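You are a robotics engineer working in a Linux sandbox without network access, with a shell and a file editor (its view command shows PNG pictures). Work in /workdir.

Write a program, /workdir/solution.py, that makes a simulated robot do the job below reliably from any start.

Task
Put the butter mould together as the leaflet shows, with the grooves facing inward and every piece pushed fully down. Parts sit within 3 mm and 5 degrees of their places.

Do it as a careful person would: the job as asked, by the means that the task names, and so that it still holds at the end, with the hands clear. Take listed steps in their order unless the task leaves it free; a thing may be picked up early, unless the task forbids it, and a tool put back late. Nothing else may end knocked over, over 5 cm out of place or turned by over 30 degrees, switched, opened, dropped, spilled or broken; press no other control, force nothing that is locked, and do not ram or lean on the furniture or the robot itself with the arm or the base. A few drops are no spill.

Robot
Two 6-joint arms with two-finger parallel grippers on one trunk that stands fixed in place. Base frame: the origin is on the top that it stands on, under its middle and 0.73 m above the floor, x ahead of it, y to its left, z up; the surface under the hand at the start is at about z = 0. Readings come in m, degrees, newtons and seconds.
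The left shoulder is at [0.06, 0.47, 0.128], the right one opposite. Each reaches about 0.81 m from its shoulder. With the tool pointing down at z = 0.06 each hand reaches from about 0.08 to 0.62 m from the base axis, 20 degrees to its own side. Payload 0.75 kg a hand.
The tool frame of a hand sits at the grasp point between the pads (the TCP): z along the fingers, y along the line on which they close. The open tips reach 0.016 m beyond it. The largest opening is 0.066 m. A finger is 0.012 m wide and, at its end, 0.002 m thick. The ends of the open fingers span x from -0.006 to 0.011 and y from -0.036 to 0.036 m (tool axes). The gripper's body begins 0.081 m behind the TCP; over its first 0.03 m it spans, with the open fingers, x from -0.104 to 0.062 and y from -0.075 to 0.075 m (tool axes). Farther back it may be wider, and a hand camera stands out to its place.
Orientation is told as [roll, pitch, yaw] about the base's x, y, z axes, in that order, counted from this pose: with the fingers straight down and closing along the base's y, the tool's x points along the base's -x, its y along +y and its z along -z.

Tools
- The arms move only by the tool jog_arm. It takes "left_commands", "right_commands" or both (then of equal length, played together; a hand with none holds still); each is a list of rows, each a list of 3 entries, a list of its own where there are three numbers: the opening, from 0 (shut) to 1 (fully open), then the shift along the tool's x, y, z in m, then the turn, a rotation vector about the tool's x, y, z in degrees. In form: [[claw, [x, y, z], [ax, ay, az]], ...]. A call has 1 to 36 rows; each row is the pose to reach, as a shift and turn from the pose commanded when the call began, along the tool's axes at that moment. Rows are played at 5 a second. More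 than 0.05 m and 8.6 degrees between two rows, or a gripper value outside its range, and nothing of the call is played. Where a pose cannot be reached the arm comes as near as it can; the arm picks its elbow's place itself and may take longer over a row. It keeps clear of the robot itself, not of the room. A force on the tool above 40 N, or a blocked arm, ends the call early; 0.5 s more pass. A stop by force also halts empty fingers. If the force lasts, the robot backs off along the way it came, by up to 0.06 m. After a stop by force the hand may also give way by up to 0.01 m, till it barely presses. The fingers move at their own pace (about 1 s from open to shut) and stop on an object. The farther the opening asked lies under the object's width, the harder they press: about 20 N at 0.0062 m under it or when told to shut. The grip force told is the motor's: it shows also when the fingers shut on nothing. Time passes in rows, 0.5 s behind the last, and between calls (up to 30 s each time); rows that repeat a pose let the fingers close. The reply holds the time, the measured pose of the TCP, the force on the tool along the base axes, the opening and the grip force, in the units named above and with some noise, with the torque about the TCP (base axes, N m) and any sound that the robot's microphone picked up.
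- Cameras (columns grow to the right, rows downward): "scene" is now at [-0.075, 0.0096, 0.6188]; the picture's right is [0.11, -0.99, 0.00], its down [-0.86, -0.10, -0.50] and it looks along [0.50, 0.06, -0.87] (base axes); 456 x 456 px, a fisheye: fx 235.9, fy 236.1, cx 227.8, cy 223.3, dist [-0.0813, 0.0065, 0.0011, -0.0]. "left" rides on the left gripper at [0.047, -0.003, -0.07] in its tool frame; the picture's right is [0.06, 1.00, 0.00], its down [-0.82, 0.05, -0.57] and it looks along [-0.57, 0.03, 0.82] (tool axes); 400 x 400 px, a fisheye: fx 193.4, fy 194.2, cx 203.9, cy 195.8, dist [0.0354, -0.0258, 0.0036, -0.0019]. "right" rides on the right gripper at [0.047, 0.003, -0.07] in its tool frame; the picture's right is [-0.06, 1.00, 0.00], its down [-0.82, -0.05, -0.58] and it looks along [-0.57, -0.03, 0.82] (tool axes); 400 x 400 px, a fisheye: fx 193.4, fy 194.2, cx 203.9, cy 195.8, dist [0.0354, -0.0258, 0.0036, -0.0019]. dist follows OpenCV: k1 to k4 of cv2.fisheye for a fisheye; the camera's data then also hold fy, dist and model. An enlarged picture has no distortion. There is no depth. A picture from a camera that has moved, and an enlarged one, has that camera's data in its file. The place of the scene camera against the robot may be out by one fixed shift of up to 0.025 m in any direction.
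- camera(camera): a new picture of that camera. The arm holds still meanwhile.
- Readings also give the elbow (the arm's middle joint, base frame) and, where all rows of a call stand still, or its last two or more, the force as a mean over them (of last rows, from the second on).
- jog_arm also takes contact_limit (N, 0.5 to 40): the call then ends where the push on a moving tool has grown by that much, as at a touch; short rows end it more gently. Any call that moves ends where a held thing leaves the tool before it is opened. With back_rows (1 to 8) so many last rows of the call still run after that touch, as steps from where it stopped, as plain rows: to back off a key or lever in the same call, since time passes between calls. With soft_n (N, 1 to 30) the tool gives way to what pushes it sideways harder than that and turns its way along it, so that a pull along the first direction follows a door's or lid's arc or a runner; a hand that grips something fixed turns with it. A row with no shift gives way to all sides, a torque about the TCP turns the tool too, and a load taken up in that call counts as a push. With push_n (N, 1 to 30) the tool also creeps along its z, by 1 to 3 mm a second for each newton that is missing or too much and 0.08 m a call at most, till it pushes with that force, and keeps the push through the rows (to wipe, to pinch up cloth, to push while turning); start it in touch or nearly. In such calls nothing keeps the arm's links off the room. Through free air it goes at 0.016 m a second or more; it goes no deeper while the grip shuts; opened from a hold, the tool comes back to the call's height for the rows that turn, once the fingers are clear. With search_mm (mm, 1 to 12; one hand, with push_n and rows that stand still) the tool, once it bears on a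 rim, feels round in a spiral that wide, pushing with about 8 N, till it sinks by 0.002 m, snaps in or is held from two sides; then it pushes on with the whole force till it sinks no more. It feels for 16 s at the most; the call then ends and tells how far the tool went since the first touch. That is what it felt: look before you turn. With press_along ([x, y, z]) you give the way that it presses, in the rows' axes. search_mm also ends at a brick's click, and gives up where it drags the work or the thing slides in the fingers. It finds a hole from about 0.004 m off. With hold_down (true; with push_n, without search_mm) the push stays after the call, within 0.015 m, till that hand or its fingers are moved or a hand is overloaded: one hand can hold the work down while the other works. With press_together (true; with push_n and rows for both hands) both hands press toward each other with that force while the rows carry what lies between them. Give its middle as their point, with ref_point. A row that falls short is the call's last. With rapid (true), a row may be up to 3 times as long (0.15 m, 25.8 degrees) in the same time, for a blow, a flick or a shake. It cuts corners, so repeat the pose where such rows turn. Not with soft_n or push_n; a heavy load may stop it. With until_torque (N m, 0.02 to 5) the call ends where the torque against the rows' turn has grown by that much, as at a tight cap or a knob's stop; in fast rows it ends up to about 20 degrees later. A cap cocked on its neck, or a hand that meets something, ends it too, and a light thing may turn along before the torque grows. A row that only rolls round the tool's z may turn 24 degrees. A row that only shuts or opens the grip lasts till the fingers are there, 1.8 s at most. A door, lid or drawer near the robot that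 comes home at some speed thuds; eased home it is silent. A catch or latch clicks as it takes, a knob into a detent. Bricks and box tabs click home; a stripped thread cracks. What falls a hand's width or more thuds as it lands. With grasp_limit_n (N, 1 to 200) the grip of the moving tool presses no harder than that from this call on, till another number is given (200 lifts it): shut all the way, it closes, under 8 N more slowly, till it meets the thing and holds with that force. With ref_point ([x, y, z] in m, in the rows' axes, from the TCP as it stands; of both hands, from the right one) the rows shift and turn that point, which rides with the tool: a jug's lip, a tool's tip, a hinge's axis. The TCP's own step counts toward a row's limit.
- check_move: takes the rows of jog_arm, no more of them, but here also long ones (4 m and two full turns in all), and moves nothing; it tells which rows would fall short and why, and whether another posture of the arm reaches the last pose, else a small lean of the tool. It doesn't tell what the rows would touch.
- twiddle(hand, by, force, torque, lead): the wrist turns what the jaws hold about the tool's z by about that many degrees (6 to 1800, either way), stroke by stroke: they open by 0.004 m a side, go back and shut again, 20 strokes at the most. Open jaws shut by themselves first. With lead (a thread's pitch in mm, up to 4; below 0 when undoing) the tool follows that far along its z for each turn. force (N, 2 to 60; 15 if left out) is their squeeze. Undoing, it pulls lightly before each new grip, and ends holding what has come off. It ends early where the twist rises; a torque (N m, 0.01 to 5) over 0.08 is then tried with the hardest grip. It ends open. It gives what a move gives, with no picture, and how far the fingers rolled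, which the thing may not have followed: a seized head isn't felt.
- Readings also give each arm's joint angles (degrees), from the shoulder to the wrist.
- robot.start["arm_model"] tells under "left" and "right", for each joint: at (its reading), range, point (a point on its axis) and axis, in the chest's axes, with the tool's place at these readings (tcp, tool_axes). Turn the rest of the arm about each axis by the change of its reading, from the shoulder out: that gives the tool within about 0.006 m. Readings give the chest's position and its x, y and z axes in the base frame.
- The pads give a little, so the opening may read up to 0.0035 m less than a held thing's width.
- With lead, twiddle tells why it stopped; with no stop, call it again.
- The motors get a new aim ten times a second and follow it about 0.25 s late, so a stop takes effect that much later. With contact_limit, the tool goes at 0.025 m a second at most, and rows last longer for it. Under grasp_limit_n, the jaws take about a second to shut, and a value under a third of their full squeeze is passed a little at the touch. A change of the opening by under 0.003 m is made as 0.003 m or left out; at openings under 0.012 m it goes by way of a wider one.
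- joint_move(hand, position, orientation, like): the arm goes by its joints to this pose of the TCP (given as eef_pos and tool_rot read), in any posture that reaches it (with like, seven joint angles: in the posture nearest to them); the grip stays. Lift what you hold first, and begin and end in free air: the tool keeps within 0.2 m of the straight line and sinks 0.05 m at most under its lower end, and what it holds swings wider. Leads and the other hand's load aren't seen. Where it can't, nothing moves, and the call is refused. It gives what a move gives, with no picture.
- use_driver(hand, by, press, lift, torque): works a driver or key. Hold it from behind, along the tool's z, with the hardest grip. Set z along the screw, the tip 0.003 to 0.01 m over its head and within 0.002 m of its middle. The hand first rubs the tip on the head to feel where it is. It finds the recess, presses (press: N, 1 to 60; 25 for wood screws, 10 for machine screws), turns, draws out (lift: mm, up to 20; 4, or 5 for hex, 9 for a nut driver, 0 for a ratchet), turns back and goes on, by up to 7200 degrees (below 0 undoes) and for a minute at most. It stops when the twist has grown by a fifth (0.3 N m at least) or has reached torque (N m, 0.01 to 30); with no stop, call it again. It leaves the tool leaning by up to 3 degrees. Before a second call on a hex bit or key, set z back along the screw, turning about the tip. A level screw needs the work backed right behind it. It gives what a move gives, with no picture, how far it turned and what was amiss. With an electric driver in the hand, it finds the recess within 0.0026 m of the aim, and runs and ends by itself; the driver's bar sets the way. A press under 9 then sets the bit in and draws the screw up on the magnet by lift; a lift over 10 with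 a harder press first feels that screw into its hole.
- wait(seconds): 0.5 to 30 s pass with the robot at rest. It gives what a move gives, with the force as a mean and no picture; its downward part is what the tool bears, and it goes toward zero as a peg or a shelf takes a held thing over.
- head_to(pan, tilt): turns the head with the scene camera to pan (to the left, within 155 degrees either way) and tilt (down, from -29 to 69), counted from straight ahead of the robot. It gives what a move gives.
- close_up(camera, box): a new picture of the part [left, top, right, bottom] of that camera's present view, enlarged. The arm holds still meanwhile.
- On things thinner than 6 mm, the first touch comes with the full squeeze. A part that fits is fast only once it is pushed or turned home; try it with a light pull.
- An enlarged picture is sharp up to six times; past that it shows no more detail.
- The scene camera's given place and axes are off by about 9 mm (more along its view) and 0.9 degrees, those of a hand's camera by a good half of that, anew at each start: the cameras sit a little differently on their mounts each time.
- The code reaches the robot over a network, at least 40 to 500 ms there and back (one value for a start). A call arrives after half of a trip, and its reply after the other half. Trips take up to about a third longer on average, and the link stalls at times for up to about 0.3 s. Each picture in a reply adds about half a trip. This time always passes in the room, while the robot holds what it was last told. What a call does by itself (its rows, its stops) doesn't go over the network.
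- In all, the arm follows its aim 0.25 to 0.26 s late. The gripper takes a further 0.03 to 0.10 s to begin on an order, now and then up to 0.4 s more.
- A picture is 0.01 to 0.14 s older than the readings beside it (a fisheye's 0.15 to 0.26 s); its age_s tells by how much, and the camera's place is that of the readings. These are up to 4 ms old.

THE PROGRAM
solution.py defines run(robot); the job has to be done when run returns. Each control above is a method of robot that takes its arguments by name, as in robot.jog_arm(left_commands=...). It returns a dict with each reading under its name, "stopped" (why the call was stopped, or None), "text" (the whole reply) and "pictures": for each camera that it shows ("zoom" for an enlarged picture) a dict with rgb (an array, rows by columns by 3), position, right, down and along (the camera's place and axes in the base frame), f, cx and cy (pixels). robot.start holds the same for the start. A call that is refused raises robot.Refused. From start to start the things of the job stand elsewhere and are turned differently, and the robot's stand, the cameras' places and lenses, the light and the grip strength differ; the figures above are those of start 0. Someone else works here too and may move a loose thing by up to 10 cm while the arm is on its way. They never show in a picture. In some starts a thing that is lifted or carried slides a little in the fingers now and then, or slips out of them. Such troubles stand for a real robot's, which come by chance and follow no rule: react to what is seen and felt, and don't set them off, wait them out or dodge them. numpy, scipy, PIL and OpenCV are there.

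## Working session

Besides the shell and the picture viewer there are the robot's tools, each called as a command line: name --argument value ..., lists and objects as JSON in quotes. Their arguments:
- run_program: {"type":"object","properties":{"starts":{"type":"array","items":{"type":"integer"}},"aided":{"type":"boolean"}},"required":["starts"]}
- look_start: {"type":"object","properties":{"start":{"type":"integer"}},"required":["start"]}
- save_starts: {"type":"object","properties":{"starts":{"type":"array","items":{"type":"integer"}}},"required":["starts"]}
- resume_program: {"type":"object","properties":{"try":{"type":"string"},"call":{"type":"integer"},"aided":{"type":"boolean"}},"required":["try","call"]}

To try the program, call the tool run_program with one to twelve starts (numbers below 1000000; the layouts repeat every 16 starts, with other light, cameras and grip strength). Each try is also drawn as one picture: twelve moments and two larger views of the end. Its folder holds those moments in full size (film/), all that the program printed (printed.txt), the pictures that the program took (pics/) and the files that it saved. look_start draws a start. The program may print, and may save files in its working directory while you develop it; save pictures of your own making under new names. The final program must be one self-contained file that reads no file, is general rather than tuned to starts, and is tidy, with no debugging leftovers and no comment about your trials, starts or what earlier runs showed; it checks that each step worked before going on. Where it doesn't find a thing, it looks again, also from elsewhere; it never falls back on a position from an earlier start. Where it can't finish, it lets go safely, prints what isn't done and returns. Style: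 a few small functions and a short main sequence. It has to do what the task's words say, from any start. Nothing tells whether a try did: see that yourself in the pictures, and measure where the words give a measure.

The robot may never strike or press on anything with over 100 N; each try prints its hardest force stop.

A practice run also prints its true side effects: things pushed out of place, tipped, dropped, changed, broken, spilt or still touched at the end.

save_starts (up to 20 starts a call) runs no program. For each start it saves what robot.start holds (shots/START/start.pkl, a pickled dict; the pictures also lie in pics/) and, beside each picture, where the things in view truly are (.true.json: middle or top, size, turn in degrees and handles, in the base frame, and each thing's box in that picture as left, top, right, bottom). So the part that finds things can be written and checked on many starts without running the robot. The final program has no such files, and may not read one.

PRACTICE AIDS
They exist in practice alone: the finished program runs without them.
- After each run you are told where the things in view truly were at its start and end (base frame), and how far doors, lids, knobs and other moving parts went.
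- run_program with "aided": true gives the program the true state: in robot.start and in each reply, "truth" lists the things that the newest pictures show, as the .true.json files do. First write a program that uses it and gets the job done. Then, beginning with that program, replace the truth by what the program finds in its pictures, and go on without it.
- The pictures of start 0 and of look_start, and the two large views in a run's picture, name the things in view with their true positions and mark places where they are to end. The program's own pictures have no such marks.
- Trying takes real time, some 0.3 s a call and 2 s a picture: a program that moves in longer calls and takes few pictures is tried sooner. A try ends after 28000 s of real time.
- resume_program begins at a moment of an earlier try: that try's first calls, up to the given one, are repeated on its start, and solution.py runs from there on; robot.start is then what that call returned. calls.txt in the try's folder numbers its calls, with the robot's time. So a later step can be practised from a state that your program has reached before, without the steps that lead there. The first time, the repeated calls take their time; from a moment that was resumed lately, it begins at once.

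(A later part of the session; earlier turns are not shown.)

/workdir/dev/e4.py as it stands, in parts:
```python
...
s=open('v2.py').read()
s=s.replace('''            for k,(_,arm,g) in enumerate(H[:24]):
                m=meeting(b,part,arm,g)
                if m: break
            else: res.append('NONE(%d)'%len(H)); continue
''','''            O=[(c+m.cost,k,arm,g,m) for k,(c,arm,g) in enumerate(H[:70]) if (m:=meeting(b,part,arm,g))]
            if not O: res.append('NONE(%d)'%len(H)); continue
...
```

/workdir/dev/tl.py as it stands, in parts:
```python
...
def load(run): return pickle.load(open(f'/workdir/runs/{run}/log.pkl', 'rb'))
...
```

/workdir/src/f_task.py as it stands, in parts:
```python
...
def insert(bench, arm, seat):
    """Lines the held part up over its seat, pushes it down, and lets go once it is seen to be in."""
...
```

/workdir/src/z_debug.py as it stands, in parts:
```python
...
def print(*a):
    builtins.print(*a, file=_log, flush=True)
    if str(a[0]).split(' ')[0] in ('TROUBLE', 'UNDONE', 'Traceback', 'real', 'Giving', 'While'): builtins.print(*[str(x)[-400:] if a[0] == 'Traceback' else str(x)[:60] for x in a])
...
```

run_program --starts '[16,18,22,23]'

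```text
start 16: the program ran to its end; ended at 747 s after 552 calls; force stops 0; side effects: none; picture: runs/021_start16/film.png
truly, at the start (base frame, m): mould base middle [0.247, 0.038, 0.017], turned -171.0 degrees; long mould board middle [0.251, 0.33, 0.036], turned -110.0 degrees; end board middle [0.286, 0.253, 0.032], turned -110.0 degrees; mould yoke middle [0.473, -0.059, 0.026], turned 139.0 degrees; long mould board middle [0.194, 0.35, 0.036], turned -110.0 degrees; end board middle [0.328, 0.365, 0.032], turned -110.0 degrees; mould yoke middle [0.118, -0.127, 0.026], turned -17.0 degrees; butter presser middle [0.396, -0.207, 0.025], turned 45.0 degrees; draining rack middle [0.251, 0.33, 0.008], turned -110.0 degrees; leaflet middle [0.649, 0.13, 0.133], turned -92.0 degrees
truly, at the end (base frame, m): mould base middle [0.247, 0.038, 0.017], turned -171.0 degrees; long mould board middle [0.253, 0.004, 0.05], turned -172.0 degrees; end board middle [0.307, 0.047, 0.054], turned -81.0 degrees; mould yoke middle [0.41, -0.039, 0.009], turned -72.0 degrees; long mould board middle [0.242, 0.072, 0.05], turned 9.0 degrees; end board middle [0.187, 0.029, 0.054], turned 99.0 degrees; mould yoke middle [0.168, 0.025, 0.071], turned 9.0 degrees; butter presser middle [0.396, -0.207, 0.025], turned 45.0 degrees; draining rack middle [0.25, 0.33, 0.008], turned -110.0 degrees
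TROUBLE DROPPED on purpose at [187. 356. 150.]
TROUBLE DROPPED on purpose at [227. 339. 106.]
TROUBLE DROPPED on purpose at [207. 307.  89.]
TROUBLE DROPPED on purpose at [428. -39.  95.]
solution.py:1366: RuntimeWarning: invalid value encountered in arccos
  print('PLAN', part.name, arm.name, 'fallen tilt', round(np.arccos(-(part.pose @ grasp.tool)[2, 2]) / DEG), grasp.width, grasp.tool[:3, 3])
Traceback                     ~~~~~~~~~~~~~~^^^^^^^^^^^^^
  File "solution.py", line 1366, in pick_up_fallen
    print('PLAN', part.name, arm.name, 'fallen tilt', round(np.arccos(-(part.pose @ grasp.tool)[2, 2]) / DEG), grasp.width, grasp.tool[:3, 3])
                                                      ~~~~~^^^^^^^^^^^^^^^^^^^^^^^^^^^^^^^^^^^^^^^^^^^^^^^^^^
ValueError: cannot convert float NaN to integer

real 1068 s, cpu 337 s, calls 553

start 18: the program ran to its end; ended at 1158 s after 741 calls; force stops 1, the hardest at 48 N; side effects: none; picture: runs/021_start18/film.png
truly, at the start (base frame, m): mould base middle [0.236, -0.158, 0.017], turned -55.0 degrees; long mould board middle [0.15, 0.229, 0.036], turned -110.0 degrees; end board middle [0.187, 0.152, 0.032], turned -110.0 degrees; mould yoke middle [0.447, -0.417, 0.026], turned 71.0 degrees; long mould board middle [0.094, 0.249, 0.036], turned -110.0 degrees; end board middle [0.227, 0.265, 0.032], turned -110.0 degrees; mould yoke middle [0.01, -0.293, 0.026], turned -66.0 degrees; butter presser middle [0.227, -0.37, 0.025], turned 2.0 degrees; leaflet middle [0.507, -0.122, 0.133], turned -84.0 degrees; draining rack middle [0.15, 0.229, 0.008], turned -110.0 degrees
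truly, at the end (base frame, m): mould base middle [0.236, -0.158, 0.017], turned -55.0 degrees; long mould board middle [0.208, -0.178, 0.05], turned 125.0 degrees; end board middle [0.202, -0.108, 0.054], turned -145.0 degrees; mould yoke middle [0.284, -0.224, 0.071], turned -55.0 degrees; long mould board middle [0.265, -0.137, 0.05], turned -55.0 degrees; end board middle [0.271, -0.207, 0.054], turned 35.0 degrees; mould yoke middle [0.19, -0.091, 0.071], turned 126.0 degrees; butter presser middle [0.237, -0.157, 0.093], turned -55.0 degrees; draining rack middle [0.15, 0.229, 0.008], turned -110.0 degrees
TROUBLE DROPPED on purpose at [133. 188. 115.]
TROUBLE left arm stopped: stopped (left hand): the held thing left t
TROUBLE DROPPED on purpose at [   8. -295.   93.]
TROUBLE right arm stopped: stopped in row 4 (right hand): the force 
TROUBLE the yoke is not where it was expected
TROUBLE DROPPED on purpose at [ 244. -372.  183.]
UNDONE []
real 1502 s, cpu 420 s, calls 742

start 22: the program ran to its end; ended at 1128 s after 828 calls; force stops 1, the hardest at 46 N; side effects: none; picture: runs/021_start22/film.png
truly, at the start (base frame, m): mould base middle [0.224, -0.048, 0.017], turned -81.0 degrees; long mould board middle [0.283, 0.281, 0.036], turned -118.0 degrees; end board middle [0.308, 0.2, 0.032], turned -118.0 degrees; mould yoke middle [0.2, -0.275, 0.026], turned 55.0 degrees; long mould board middle [0.23, 0.309, 0.036], turned -118.0 degrees; end board middle [0.364, 0.307, 0.032], turned -118.0 degrees; mould yoke middle [0.372, -0.35, 0.026], turned -149.0 degrees; butter presser middle [0.393, -0.151, 0.025], turned 105.0 degrees; draining rack middle [0.283, 0.281, 0.008], turned -118.0 degrees; leaflet middle [0.591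, -0.076, 0.133], turned -87.0 degrees
truly, at the end (base frame, m): mould base middle [0.224, -0.048, 0.017], turned -81.0 degrees; long mould board middle [0.258, -0.043, 0.05], turned -81.0 degrees; end board middle [0.233, -0.108, 0.054], turned -171.0 degrees; mould yoke middle [0.211, 0.032, 0.071], turned 99.0 degrees; long mould board middle [0.19, -0.054, 0.05], turned 99.0 degrees; end board middle [0.214, 0.011, 0.054], turned 9.0 degrees; mould yoke middle [0.237, -0.128, 0.071], turned -80.0 degrees; butter presser middle [0.224, -0.048, 0.093], turned -81.0 degrees; draining rack middle [0.282, 0.282, 0.008], turned -118.0 degrees
TROUBLE DROPPED on purpose at [190. 254. 150.]
TROUBLE left arm stopped: stopped (left hand): the held thing left t
TROUBLE right arm refused to move: it found no way there; nothing mo
TROUBLE DROPPED on purpose at [262. -93. 183.]
TROUBLE the fingers do not get round the yoke
TROUBLE the fingers do not get round the yoke
TROUBLE the fingers do not get round the yoke
TROUBLE the fingers do not get round the yoke
TROUBLE right arm stopped: stopped (right hand): the held thing left
TROUBLE right arm stopped: stopped in row 4 (right hand): the force 
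TROUBLE DROPPED on purpose at [387. -90.  87.]
UNDONE []
real 1532 s, cpu 464 s, calls 829

start 23: the program ran to its end; ended at 743 s after 573 calls; force stops 0; side effects: none; picture: runs/021_start23/film.png
truly, at the start (base frame, m): mould base middle [0.414, 0.084, 0.017], turned -82.0 degrees; long mould board middle [0.356, 0.374, 0.036], turned -78.0 degrees; end board middle [0.426, 0.327, 0.032], turned -78.0 degrees; mould yoke middle [0.263, -0.013, 0.026], turned 176.0 degrees; long mould board middle [0.297, 0.362, 0.036], turned -78.0 degrees; end board middle [0.402, 0.445, 0.032], turned -78.0 degrees; mould yoke middle [0.18, 0.062, 0.026], turned -173.0 degrees; butter presser middle [0.458, -0.208, 0.025], turned -180.0 degrees; draining rack middle [0.356, 0.374, 0.008], turned -78.0 degrees
truly, at the end (base frame, m): mould base middle [0.414, 0.084, 0.017], turned -82.0 degrees; long mould board middle [0.447, 0.088, 0.05], turned -82.0 degrees; end board middle [0.426, 0.327, 0.032], turned -78.0 degrees; mould yoke middle [0.263, -0.014, 0.026], turned 176.0 degrees; long mould board middle [0.379, 0.079, 0.05], turned 98.0 degrees; end board middle [0.396, 0.438, 0.031], turned -78.0 degrees; mould yoke middle [0.18, 0.062, 0.026], turned -173.0 degrees; butter presser middle [0.458, -0.208, 0.025], turned -180.0 degrees; draining rack middle [0.355, 0.374, 0.008], turned -78.0 degrees
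TROUBLE DROPPED on purpose at [407. 294. 137.]
TROUBLE DROPPED on purpose at [425. 474. 107.]
TROUBLE the end board is not where it was expected
TROUBLE missed the end board
TROUBLE missed the end board
TROUBLE the fingers do not get round the end board
TROUBLE the fingers do not get round the end board
TROUBLE the fingers do not get round the end board
TROUBLE the fingers do not get round the end board
Giving up: too many setbacks
UNDONE ['end board', 'end board', 'yoke', 'yoke', 'presser']
real 1131 s, cpu 434 s, calls 574
```

```bash
cd /workdir; cat > dev/sum.py <<'E'
import sys,glob,re
nums=lambda t:[float(x) for x in re.findall(r'-?\d+\.\d*',t)]
for d in sorted(glob.glob('/workdir/runs/%s_start%s'%(sys.argv[1],sys.argv[2] if len(sys.argv)>2 else '*')),key=lambda d:int(re.findall(r'start(\d+)',d)[0])):
    out=[]
    for l in open(d+'/debug.txt'):
        t=l.strip()
        if t.startswith('PLAN'):
            w=t.split(); i=w.index('tilt'); out.append('|'+w[1][0].upper()+w[i-2][0]+w[i+1]+('(fallen %s)'%w[i+2] if 'fallen' in t else '(relay)' if nums(t)[-1]<.012 else ''))
        elif t.startswith('TROUBLE'): out.append('!'+t[8:60].replace('DROPPED on purpose at','DROP')+'!')
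        elif t.startswith('stock'): last=t.split()[1]
        elif t.startswith('HUNT'): out.append('\n   HUNT@%s'%last)
        elif t.startswith('IDENT'): out.append('{'+re.sub(r'\s+',' ',t[6:]).replace('.]',']').replace('. ',' ')+'}')
        elif t.startswith('MEET'): out.append('MEET')
        elif t.startswith('pick'): out.append('p')
        elif t.startswith('hover'): out.append('h')
        elif t.startswith('seat'): out.append('s' if nums(t)[2]<2.5 else 's(%s)'%' '.join('%.1f'%x for x in nums(t)[:3]))
        elif t.startswith('released'): out.append('R' if max(map(abs,nums(t)[:3]))<2 else 'R(%s)'%' '.join('%.1f'%x for x in nums(t)[:3]))
        elif t.startswith('lifted'):
            m=max(map(abs,nums(t)[1:])); out.append('L%.0f/%.1f'%(m,nums(t)[0]) if m>3.5 or nums(t)[0]<.7 else 'L')
        elif t.startswith(('UNDONE','Traceback','Giving')): out.append(t[:100])
    print(d.split('/')[-1],re.sub(r'(?<=\b[phsRL]) (?=[phsRL]\b)','',' '.join(out)))
E
python dev/sum.py 021; grep -h guesses runs/021_*/debug.txt | cut -c1-28 | tr '\n' ' '; python - <<'E'
import glob,cv2,numpy as np
F=sorted(glob.glob('/workdir/runs/021_*/hunt_*.jpg')); ims=[]
for f in F:
    im=cv2.resize(cv2.imread(f),(560,280),interpolation=cv2.INTER_AREA); cv2.putText(im,f.split('start')[1],(4,14),0,.5,(0,255,255),1); ims.append(im)
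while len(ims)%3: ims.append(ims[0]*0)
cv2.imwrite('/tmp/a.png',np.vstack([np.hstack(ims[i:i+3]) for i in range(0,len(ims),3)]))
E
```

```text
021_start16 |Ll0 ppL !DROP [187. 356. 150.]! 
   HUNT@57 {68 True [191 348 0] [ -0 0 -110] bottom -0.0 scene l 291/0.85 | left l 283/0.87 merit 0.48} |Ll0 ppLhhs(-2.8 -0.5 4.2) hhsR |Ll0 ppL !DROP [227. 339. 106.]! 
   HUNT@163 {174 True [240 330 22] [ -90 0 -111] bottom 14.0 scene l 332/0.97 | left l 428/0.91 merit 0.74} |Ll0(fallen 0.06) ppL MEET ppL |Lr19 hhsR |El0 ppLhhsR |El0 pp L5/0.9 !DROP [207. 307.  89.]! 
   HUNT@351 {362 True [371 219 5] [ 90 0 -103] bottom -0.0 scene e 70/0.66 | left e 189/0.86 merit 0.63} |El30(fallen 0.052000000000000005) ppL MEET ppL |Er10 hhsR |Yr0 pp L4/1.0 hhsR |Yr20 pp L4/1.0 !DROP [428. -39.  95.]! 
   HUNT@540 {551 True [411 -69 9] [-90 -0 17] bottom -0.0 scene y 303/0.93 | right y 259/0.80 merit 0.93} Traceback Traceback (most recent call last):
021_start18 |Ll30 ppLhhsR |Ll30 ppL !DROP [133. 188. 115.]! 
   HUNT@126 {137 True [144 228 0] [ -0 0 -109] bottom -0.0 scene l 365/0.88 | left l 274/0.96 merit 0.57} |Ll30 ppL !left arm stopped: stopped (left hand): the held thin! 
   HUNT@154 {165 True [145 226 0] [ -0 -0 -109] bottom 0.0 scene l 155/0.97 | left l 211/0.95 merit 0.40} |Ll30 ppLhhsR |El0(relay) ppLL |Er0 ppLhhsR |Er20 ppLhhsR |Yr0 pp L9/1.0 hhsR(-0.5 2.3 -0.8) |Yr0 ppL !DROP [   8. -295.   93.]! 
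   HUNT@470 {482 True [ 21 -297 9] [90 0 25] bottom 0.0 scene y 219/0.95 | right y 330/0.91 merit 1.05} |Yr20(fallen 0.024) pp !right arm stopped: stopped in row 4 (right hand): th! |Yr20(fallen 0.024) !the yoke is not where it was expected! 
   HUNT@512 {524 True [ 104 -250 9] [ -90 -0 -149] bottom -0.0 scene y 81/0.89 | right y 301/0.89 merit 0.67} |Yr10(fallen 0.024) pp L4/1.0 MEET ppL |Yl8(relay) L5/1.0 |Yr0 ppLhhsR |Pr0 ppL !DROP [ 244. -372.  183.]! 
   HUNT@673 {684 True [ 234 -369 -1] [ 0 0 -2] bottom -0.0 scene p 313/0.92 | right p 236/1.00 merit 0.78} |Pr0 ppLhhsR UNDONE []
021_start22 |Ll10 ppL !DROP [190. 254. 150.]! 
   HUNT@55 {66 True [229 313 0] [ -0 0 -116] bottom -0.0 scene l 334/0.85 | left l 287/0.89 merit 0.51} |Ll10 ppLhhsR |Ll10 pp L17/0.9 !left arm stopped: stopped (left hand): the held thin! 
   HUNT@145 {157 True [283 289 0] [ 0 0 -116] bottom -0.0 scene l 347/0.86 | left l 204/0.96 merit 0.49} |Ll10 ppLhhs(4.0 -0.2 4.1) hhsR |El0 ppLhhsR |El0(relay) ppLL |Er10 pp L5/1.0 !right arm refused to move: it found no way there; no! L5/1.0 |Er14 hhsR |Yr0 pp L4/1.0 !DROP [262. -93. 183.]! 
   HUNT@423 {434 True [ 34 -111 9] [-90 -0 174] bottom -0.0 scene y 304/0.89 | right y 307/0.78 merit 0.91} |Yr30(fallen 0.024) pp !the fingers do not get round the yoke! |Yr30(fallen 0.024) pp !the fingers do not get round the yoke! |Yr30(fallen 0.024) pp !the fingers do not get round the yoke! |Yr30(fallen 0.024) pp !the fingers do not get round the yoke! |Yr20(fallen 0.024) ppL MEET !right arm stopped: stopped (right hand): the held th! 
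   HUNT@552 {563 True [ 177 -176 9] [ 90 -0 -74] bottom -0.0 scene y 316/0.94 | right y 285/0.93 merit 1.15} |Yr30(fallen 0.024) pp !right arm stopped: stopped in row 4 (right hand): th! |Yr0(fallen 0.024) ppL MEET ppL |Yl10 hhsR |Yr0 ppLhhsR |Pr0 ppL !DROP [387. -90.  87.]! 
   HUNT@757 {768 True [ 397 -149 -1] [ -0 -0 -73] bottom -0.0 scene p 289/0.90 | right p 294/0.95 merit 0.77} |Pr0 ppLhhsR UNDONE []
021_start23 |Ll0 ppLhhs(-2.8 -0.1 4.3) hsR |Ll10 ppL !DROP [407. 294. 137.]! 
   HUNT@141 {152 True [381 321 22] [ 90 -0 -80] bottom 14.6 scene l 278/0.89 | left l 324/0.88 merit 0.62} |Ll10(fallen 0.06) pppL MEET pp L4/0.9 |Lr10(relay) L4/1.0 |Ll10 ppLhhs(3.2 -0.5 4.2) hhsR |El0 pp L4/0.9 !DROP [425. 474. 107.]! 
   HUNT@349 {360 False [582 250 14] [ 43 -21 -131] bottom 0.1 scene e 148/0.76 merit 0.28} {360 True [399 83 61] [-73 -75 -10] bottom 29.5 scene e 91/0.45 | left e 178/0.67 merit 0.27} |El30(relay) p !the end board is not where it was expected! 
   HUNT@371 {385 True [317 108 33] [-52 -28 129] bottom 15.2 left e 137/0.88 merit 0.33} |El40(relay) ppppp !missed the end board! |El20 pp !missed the end board! |El20 pppp !the fingers do not get round the end board! |El20 pp !the fingers do not get round the end board! |El20 pppp !the fingers do not get round the end board! |El20 pp !the fingers do not get round the end board! Giving up: too many setbacks UNDONE ['end board', 'end board', 'yoke', 'yoke', 'presser']
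    guesses scene 29 s [189.     guesses scene 26 s [241.     guesses scene 91 s [371.     guesses scene 70 s [411.     guesses scene 30 s [144.     guesses scene 28 s [145.     guesses scene 69 s [20.0     guesses scene 75 s [104.     guesses scene 55 s [234.     guesses scene 31 s [229.     guesses scene 28 s [279.     guesses scene 71 s [34.0     guesses scene 76 s [177.     guesses scene 56 s [394.     guesses scene 39 s [382.     guesses scene 93 s [416.     guesses left 104 s [398.     guesses scene 90 s [308. 
```

View /tmp/a.png

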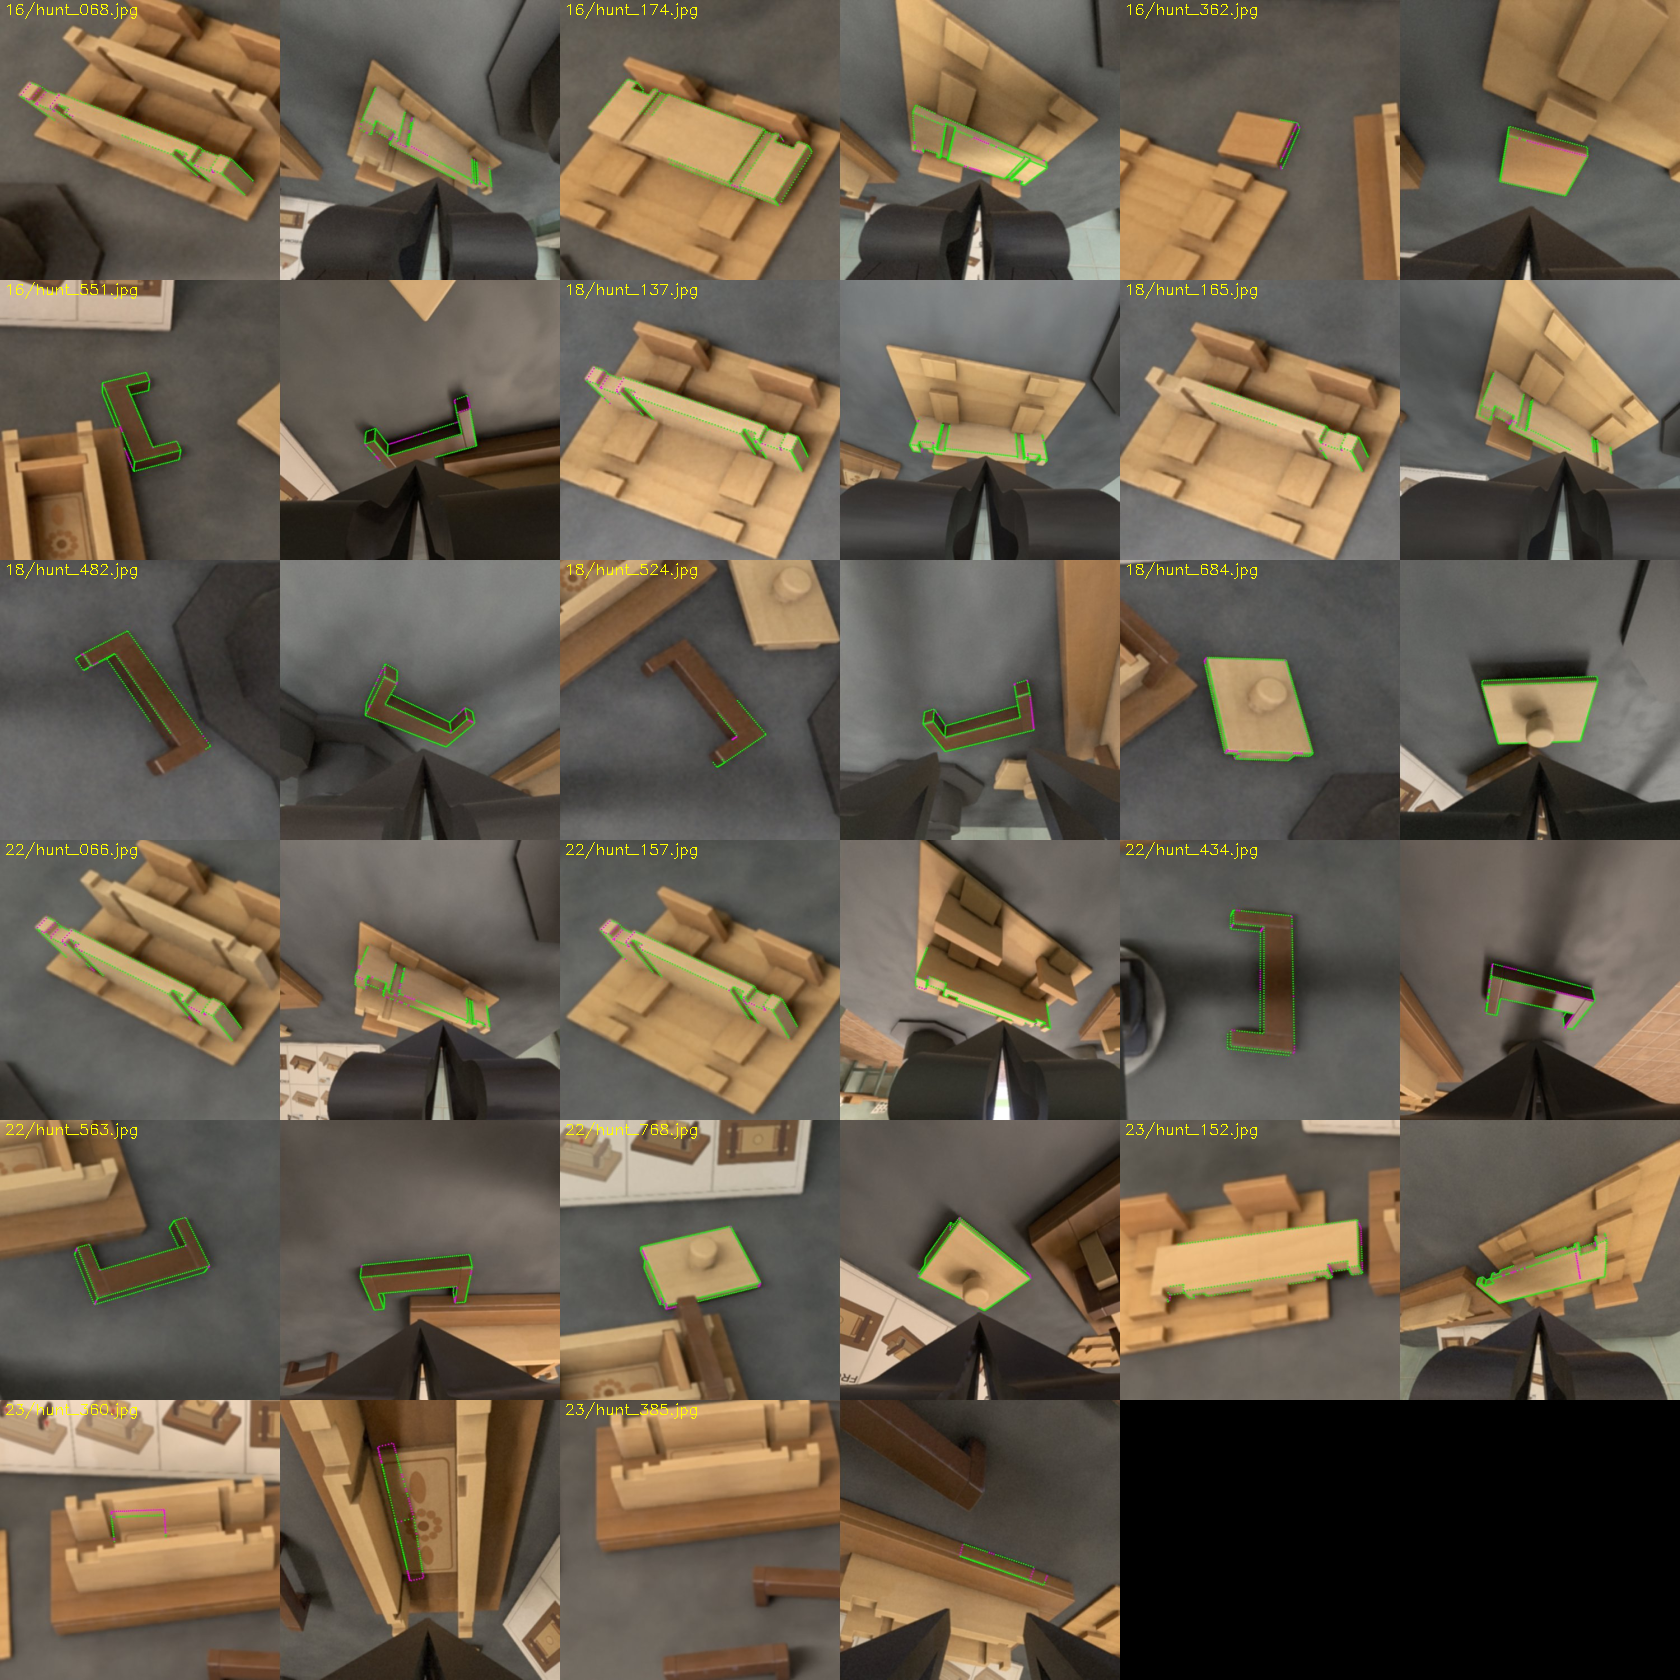

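```bash
cd /workdir; grep -A16 "fallen" runs/021_start18/debug.txt | head -24 | cut -c1-150; echo; grep -A9 "fallen" runs/021_start22/debug.txt | grep -v arrive| head -12 | cut -c1-150; cat > dev/calls.py <<'E'
import sys; sys.path.insert(0,'/workdir/dev')
from tl import *
np.set_printoptions(precision=1,suppress=True,linewidth=200)
log=load(sys.argv[1]); h=sys.argv[2]
for i in range(int(sys.argv[3]),int(sys.argv[4])+1):
    n,kw,r,t=log[i]
    if n in('close_up','camera'): continue
    if 'refused' in r: print(i,n,'REFUSED',np.round(kw.get('position',0),3),np.round(kw.get('like',0))); continue
    rows=kw.get(h+'_commands'); x=(len(rows),round(rows[-1][0],2),np.array(rows[-1][1])*1000) if rows else ''
    print(i,n[:5],*x,np.array(r[h+'_eef_pos'])*1000,'F',np.array(r[h+'_force']),'q',np.delete(r[h+'_joint angles'],2),'o%.1f'%(r[h+'_opening']*1000),(r['stopped'] or '')[:70])
E
python dev/calls.py 021_start18 right 484 502; echo; python dev/calls.py 021_start22 right 440 452
```

```text
PLAN yoke right fallen tilt 20 0.024 [0.04 0.01 0.04]
    look 487: scene y 308/0.86 | right y 136/0.99  moved 
  pick [  1.53  -1.6  -35.36   0.25  -0.06   0.09]
   arrive 0 [-0.82  0.15  0.69  0.13  0.34 -0.2 ] 0.34
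    look 492: scene y 270/0.90 | right y 108/0.95  moved 
  pick [ 0.34  0.15  0.94 -0.39  0.25  0.32]
  [stopped] 496 stopped in row 4 (right hand): the force on the tool passed its limit at 48 N (the readings are from after the stop); the commanded po
TROUBLE right arm stopped: stopped in row 4 (right hand): the force on the tool passed its limit at 48 N (the readings are from after the stop); the c
stock 496
    survey 501: scene l 171/0.94 b 527/0.89 r 948/0.79 p 312/0.93 y 323/0.83 y 260/0.70 e 101/0.79 e 79/0.95 l 201/0.95 l 239/0.74 lost [] []
PLAN yoke right fallen tilt 20 0.024 [0.03 0.01 0.04]
    look 509: scene y 310/0.28 | right y 250/0.30  moved yoke 2.6
TROUBLE the yoke is not where it was expected
stock 512
    survey 514: scene l 171/0.95 b 527/0.90 r 948/0.79 p 312/0.93 y 260/0.66 e 101/0.79 e 79/0.96 l 201/0.95 l 239/0.75 lost ['yoke'] []
HUNT 520 yoke
    guesses scene 75 s [104.0, -250.0, 9.0, -90.0, 0.0, -150.0] [105.0, -250.0, 9.0, -90.0, -0.0, -150.0]
IDENT 524 True [ 104. -250.    9.] [ -90.   -0. -149.] bottom -0.0 scene y 81/0.89 | right y 301/0.89 merit 0.67
PLAN yoke right fallen tilt 10 0.024 [ 0.03 -0.01  0.04]
    look 528: scene y 292/0.88 | right y 250/0.94  moved 
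  pick [ -0.01  -1.07 -29.83  -0.39  -0.16  -0.24]
   arrive 0 [-0.58 -0.08 -0.69 -0.37  0.1   0.33] 0.26
    look 533: scene y 218/0.92 | right y 250/0.91  moved 
  pick [ 0.77 -0.16  1.43  0.39  0.42 -0.34]

PLAN yoke right fallen tilt 30 0.024 [ 0.04 -0.01  0.04]
    look 439: scene y 256/0.84 | right y 173/0.94  moved 
  pick [  1.5    1.21 -32.2   -0.38   0.32  -0.01]
    look 446: scene y 202/0.84 | right y 122/0.98  moved 
  pick [-1.19 -0.63 -0.34  0.03  0.   -0.08]
TROUBLE the fingers do not get round the yoke
stock 450
    survey 456: scene l 142/0.97 b 480/0.74 r 949/0.78 p 312/0.90 y 299/0.93 y 304/0.87 e 79/0.78 e 119/0.62 l 297/0.93 l 253/0.96 lost [] []
PLAN yoke right fallen tilt 30 0.024 [ 0.04 -0.01  0.04]
    look 465: scene y 237/0.87 | right y 164/0.98  moved 
  pick [ -1.12  -0.9  -31.6   -0.3    0.23   0.04]
    look 470: scene y 208/0.89 | right y 123/1.00  moved 
484 joint [ 301.2 -494.9  244.4] F [ 1.6  0.7 -1.3] q [ -8.  -23.3 110.1   2.5  91.3  -6.9] o0.0 
485 jog_a 2 0.64 [ 0.  0. -0.] [ 301.  -494.6  245.2] F [ 0.1  0.9 -2. ] q [ -8.1 -23.4 110.1   2.7  91.3  -7. ] o41.8 
486 joint [ 150.4 -315.4   80. ] F [0.5 0.5 1.9] q [ 52.9 -18.8 140.2   6.5  69.9  34.7] o41.8 
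487 joint [  84.1 -298.7   73.8] F [0.6 0.6 2.6] q [ 64.6 -18.3 142.8  16.1  69.6  34.8] o41.8 
488 wait [  83.1 -299.4   73.3] F [2.3 1.1 2.3] q [ 64.6 -18.3 143.   16.3  69.6  34.6] o41.8 
491 joint [  72.7 -300.7   52.8] F [1.2 0.1 2.4] q [ 67.1 -16.5 146.3  17.6  63.8  34.6] o41.8 
492 joint [  72.6 -301.9   40. ] F [-0.6  1.8  3.5] q [ 66.6 -14.3 147.7  18.5  60.6  33.6] o41.8 
493 wait [  72.6 -301.9   39.4] F [-1.6  1.1  3.1] q [ 66.5 -14.2 147.8  18.6  60.5  33.6] o41.8 
496 jog_a 4 0.64 [ 1.5 -1.2 24.3] [  67.8 -303.2   27.2] F [ 1.3 -3.8  5.8] q [ 67.3 -12.5 149.5  19.9  56.9  32. ] o41.3 stopped in row 4 (right hand): the force on the tool passed its limit 
497 wait [  68.4 -303.6   27.6] F [ 1.4  2.5 -1.9] q [ 67.4 -12.7 149.5  19.7  57.1  32.3] o38.4 
498 joint [  68.3 -303.9   27.6] F [ 0.4 -0.3 -2.8] q [ 67.4 -12.7 149.5  19.6  57.1  32.4] o38.4 
499 jog_a 5 0.64 [ -2.5   4.3 -43.4] [  81.  -298.    64.7] F [ 0.1 -0.2 -4.9] q [ 65.  -17.5 144.3  17.1  66.8  34.2] o42.2 
500 joint [  80.3 -298.    94.5] F [ 0.9 -0.8 -4.2] q [ 64.9 -21.8 141.   16.5  73.9  36.2] o42.2 
501 joint [ 300.2 -492.2  240.4] F [-0.8  1.  -4.2] q [ -7.7 -23.1 110.7   2.9  91.2  -6.8] o42.2 

440 wait [ -44.6 -140.3   67.3] F [ 3.4 -5.4  0.2] q [120.6  17.6 104.  -23.4  80.3 -46. ] o42.3 
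443 joint [ -39.5 -137.3   54. ] F [-1.4  0.5  2. ] q [119.7  17.7 106.2 -23.9  75.9 -46. ] o42.3 
444 joint [ -30.4 -137.6   39.9] F [-0.7  1.3  2.4] q [118.6  19.  107.6 -24.6  73.9 -45.2] o42.3 
445 joint [ -31.5 -143.3   42.7] F [ 1.4  0.  -4.2] q [119.1  18.8 107.6 -24.1  75.4 -45.6] o42.3 
446 joint [ -30.6 -139.7   39.5] F [-1.3  0.6  2. ] q [118.9  19.1 107.7 -24.6  74.3 -45.1] o42.3 
447 wait [ -30.3 -140.    38.6] F [-1.1  1.5  1.4] q [118.9  19.2 107.9 -24.7  74.1 -45.1] o42.3 
450 jog_a 4 0.64 [-0.  -0.2 27.6] [ -26.7 -140.6   31.5] F [-8.7 -7.3 33.8] q [118.9  18.9 110.  -26.1  71.3 -43.8] o40.6 
451 wait [ -26.4 -140.3   31.4] F [-9.7 -6.3 33. ] q [118.9  18.9 110.  -26.3  71.2 -43.8] o40.6 
452 joint [ -26.3 -140.6   31.8] F [-0.7 -0.4  3.8] q [118.9  18.9 110.1 -26.3  71.2 -43.7] o42.2 
```

```bash
cd /workdir; wc -l src/*.py; cat src/a_geometry.py
```

```text
  198 src/a_geometry.py
  282 src/b_vision.py
  197 src/c_arm.py
  239 src/d_bench.py
  222 src/e_plan.py
  374 src/f_task.py
  126 src/z_debug.py
 1638 total
"""Puts the butter mould together: long boards, end boards, yokes, presser.

Every part is a model of blocks whose edges are fitted to the pictures. One hand
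carries a part while the other watches it from the side.
"""
import itertools
from collections import namedtuple
from functools import lru_cache
from operator import itemgetter

import cv2
import numpy as np
from scipy.sparse.csgraph import dijkstra
from scipy.spatial.transform import Rotation

MM, DEG = 1e-3, np.pi / 180
inv, norm, first = np.linalg.inv, np.linalg.norm, itemgetter(0)
RANDOM = np.random.default_rng(0)


class Trouble(Exception):
    """A step did not go as planned."""


# ---------------------------------------------------------------- geometry

def shift(x=0.0, y=0.0, z=0.0):
    pose = np.eye(4)
    pose[:3, 3] = x, y, z
    return pose


def turn(axis, angle):
    i, j = {'x': (1, 2), 'y': (2, 0), 'z': (0, 1)}[axis]
    pose = np.eye(4)
    pose[i, i] = pose[j, j] = np.cos(angle)
    pose[j, i], pose[i, j] = np.sin(angle), -np.sin(angle)
    return pose


def apply(pose, points):
    return points @ pose[:3, :3].T + pose[:3, 3]


def nudged(pose, step):
    """The pose shifted by step[:3] and turned about its own origin by step[3:]."""
    result = shift(*(pose[:3, 3] + step[:3]))
    result[:3, :3] = cv2.Rodrigues(np.array(step[3:], float))[0] @ pose[:3, :3]
    return result


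def step_between(a, b):
    return np.r_[b[:3, 3] - a[:3, 3], Rotation.from_matrix(b[:3, :3] @ a[:3, :3].T).as_rotvec()]


def moved_about(pose, point, step):
    """The pose turned about one of its points instead."""
    return nudged(pose @ shift(*point), step) @ shift(*-point)


def tilt_of(pose):
    """The turn that brings the pose's steepest axis upright."""
    axis = max(pose[:3, :3].T, key=lambda a: abs(a[2]))
    return np.r_[0, 0, 0, Rotation.align_vectors([[0, 0, np.sign(axis[2])]], [axis])[0].as_rotvec()]


def spread(mm, degrees, flat=False):
    """Uncertainty of a pose; a flat one keeps its height and stays level."""
    return np.repeat([mm * MM, degrees * DEG], 3) * ([1, 1, 1e-4, 1e-4, 1e-4, 1] if flat else 1)


def block(x, y, z, x_end=None, y_end=None):
    """Corners of a block from its ranges in mm; it may taper to other ranges at the second z."""
    faces = sorted([(z[0], x, y), (z[1], x_end or x, y_end or y)])
    return MM * np.array([[[(sorted(xs)[i], sorted(ys)[j], h) for h, xs, ys in faces]
                           for j in (0, 1)] for i in (0, 1)])


class Shape:
    """A union of blocks, with points along its edges. Rough blocks only hide and collide."""

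    def __init__(self, blocks, rough=(), spacing=3 * MM):
        corners = np.array([*blocks, *rough])
        faces = np.stack([corners.take(side, axis) for axis in (1, 2, 3) for side in (0, 1)], 1)
        normals = np.cross(faces[:, :, 1, 1] - faces[:, :, 0, 0], faces[:, :, 1, 0] - faces[:, :, 0, 1])
        middles = faces.mean((2, 3))
        outward = np.sign(((middles - middles.mean(1, keepdims=True)) * normals).sum(2, keepdims=True))
        normals *= outward / norm(normals, axis=2, keepdims=True)
        self.normals = normals.transpose(1, 0, 2).reshape(-1, 3)
        self.offsets = (normals * middles).sum(2).T.reshape(-1, 1)
        self.corners = corners.reshape(-1, 8, 3)
        self.low, self.high = corners.min((0, 1, 2, 3)), corners.max((0, 1, 2, 3))
        self.middle, self.radius = (self.low + self.high) / 2, norm(self.high - self.low) / 2
        self.points, self.tangents = self._edges(corners[:len(blocks)], normals, spacing)
        self.outline = self._edges(corners, normals, max(3 * spacing, self.radius / 12))[0]

    def _edges(self, corners, normals, spacing):
        found = [np.empty((0, 6))]
        for b, axis, i, j in itertools.product(range(len(corners)), range(3), (0, 1), (0, 1)):
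            start, end = np.moveaxis(corners[b], axis, 0)[:, i, j]
            count = max(2, round(norm(end - start) / spacing))
            points = start + np.outer((np.arange(count) + 0.5) / count, end - start)
            m, n = (normals[b, 2 * other + side] for other, side in zip(np.delete(range(3), axis), (i, j)))
            filled = sum(self.distance(points + 5e-5 * (s * m + t * n)) < 0 for s in (-1, 1) for t in (-1, 1))
            found.append(np.c_[points, np.tile((end - start) / norm(end - start), (count, 1))][filled % 2 == 1])
        return np.hsplit(np.vstack(found), 2)

    def bottom(self, pose):
        return apply(pose, self.corners)[..., 2].min()

    def resting(self, attitude):
        """The shape in an attitude, over the origin and touching the table."""
        return shift(*-apply(attitude, self.points.mean(0))[:2], -self.bottom(attitude)) @ attitude

    def distance(self, points):
        return (self.normals @ points.T - self.offsets).reshape(6, -1, len(points)).max(0).min(0)

    def hides(self, eye, points, margin):
        """Which points lie behind the shape, grown by the margin, as seen from the eye."""
        rate = self.normals @ (points - eye).T
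        reach = (self.offsets + margin - (self.normals @ eye)[:, None]) / (rate + 1e-12)
        enter = np.where(rate + 1e-12 < 0, reach, -9).reshape(6, -1, len(points)).max(0)
        leave = np.where(rate + 1e-12 > 0, reach, 9).reshape(6, -1, len(points)).min(0)
        return ((enter < leave) & (enter > 0) & (enter < 0.998)).any(0)


class Frame:
    """A pose that hangs on a parent frame (None: the robot's base) and may carry a shape."""

    def __init__(self, name, local=None, parent=None, shape=None, margin=-0.03 * MM):
        self.name, self.parent, self.shape, self.margin = name, parent, shape, margin
        self.local = self.home = np.eye(4) if local is None else local

    @property
    def parent_pose(self):
        return self.parent.pose if self.parent else np.eye(4)

    @property
    def pose(self):
        return self.parent_pose @ self.local

    @property
    def chain(self):
        return [self] + (self.parent.chain if self.parent else [])

    @property
    def lies_flat(self):
        return abs(self.pose[2, :3]).max() > 1 - 1e-5 and abs(self.shape.bottom(self.pose)) < 1 * MM

    def put(self, pose, parent=None):
        self.parent = parent
        self.local = self.home = inv(self.parent_pose) @ pose


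def clearance(movers, obstacles):
    """The least gap between two lists of frames with shapes, up to 5 cm."""
    least = 0.05
    fixed = [(b.shape, inv(b.pose)) for b in obstacles]
    for a in movers:
        pose = a.pose
        for shape, back in fixed:
            relative = back @ pose
            middle = apply(relative, a.shape.middle)
            if norm(middle - middle.clip(shape.low, shape.high)) < a.shape.radius + least:
                least = min(least, shape.distance(apply(relative, a.shape.outline)).min(),
                            a.shape.distance(apply(inv(relative), shape.outline)).min())
    return least


# ---------------------------------------------------------------- the things, in mm from their feet

SIDES = (-1, 1)
BASE = Shape(
    [block((-130, 130), (-75, 75), (0, 20)), block((-103, 103), (-26.75, 26.75), (20, 28)),
     block((-54, 54), (-26.5, 26.5), (28, 34))]
    + [block((-130, 130), (42.25 * s, 75 * s), (20, 28)) for s in SIDES]
    + [block((103 * s, 130 * s), (-42.25, 42.25), (20, 28)) for s in SIDES])
LONG_BOARD = Shape(
    [block((-54.25, 54.25), (-7, 7), (0, 60))]
    + [block((a * s, b * s), (face, 7), (0, top)) for s in SIDES for a, b, face, top in
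       ((54.25, 65.75, -2, 60), (65.75, 71, -7, 60), (71, 91, -7, 52), (91, 102, -7, 60))])
END_BOARD = Shape([block((-31.5, 31.5), (-4.9, 4.9), (0.3, 51.7))], spacing=2 * MM)
YOKE = Shape([block((-42.7, 42.7), (-8.6, 8.6), (26.6, 50.6))]
             + [block((42.7 * s, 54.6 * s), (-8.6, 8.6), (0.3, 50.6)) for s in SIDES], spacing=2 * MM)
PRESSER = Shape(
    [block((-53.5, 53.5), (-26.5, 26.5), (0.5, 12.5)), block((-53.5, 53.5), (-41.5, 41.5), (12.5, 19))],
    rough=[block((-13, 13), (-13, 13), (19, 50))], spacing=2 * MM)
RACK = Shape(
    [block((-115, 115), (-85, 85), (0, 6))]
    + [block((42 * s, 78 * s), y, (6, 16)) for s in SIDES
       for y in ((-85, -67.5), (-52, -8.5), (8.5, 53.5), (65.5, 85))])
LEAFLET = Shape([block((-210, 210), (-96, -93), (0, 120), y_end=(-27, -24))],
                rough=[block((-210, 210), (-27, -24), (120, 265), y_end=(56.4, 59.4))], spacing=5 * MM)
POLE = Shape([], rough=[block((-50, 50), (-50, 50), (0, 45)), block((-35, 32), (-30, 30), (45, 500), (-140, -80))])
ARM_FOOT = Shape([], rough=[block((-a, a), (-b, b), (0, top)) for a, b, top in (
    (102, 42, 10), (42, 102, 10), (76, 76, 10), (71, 30, 80), (30, 71, 80), (54, 54, 80), (40, 40, 150))]
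    + [block((-200, -60), (-55, 55), (0, 70))])
TABLE = Shape([], rough=[block((-100, 800), (-700, 700), (-60, 0))])
```

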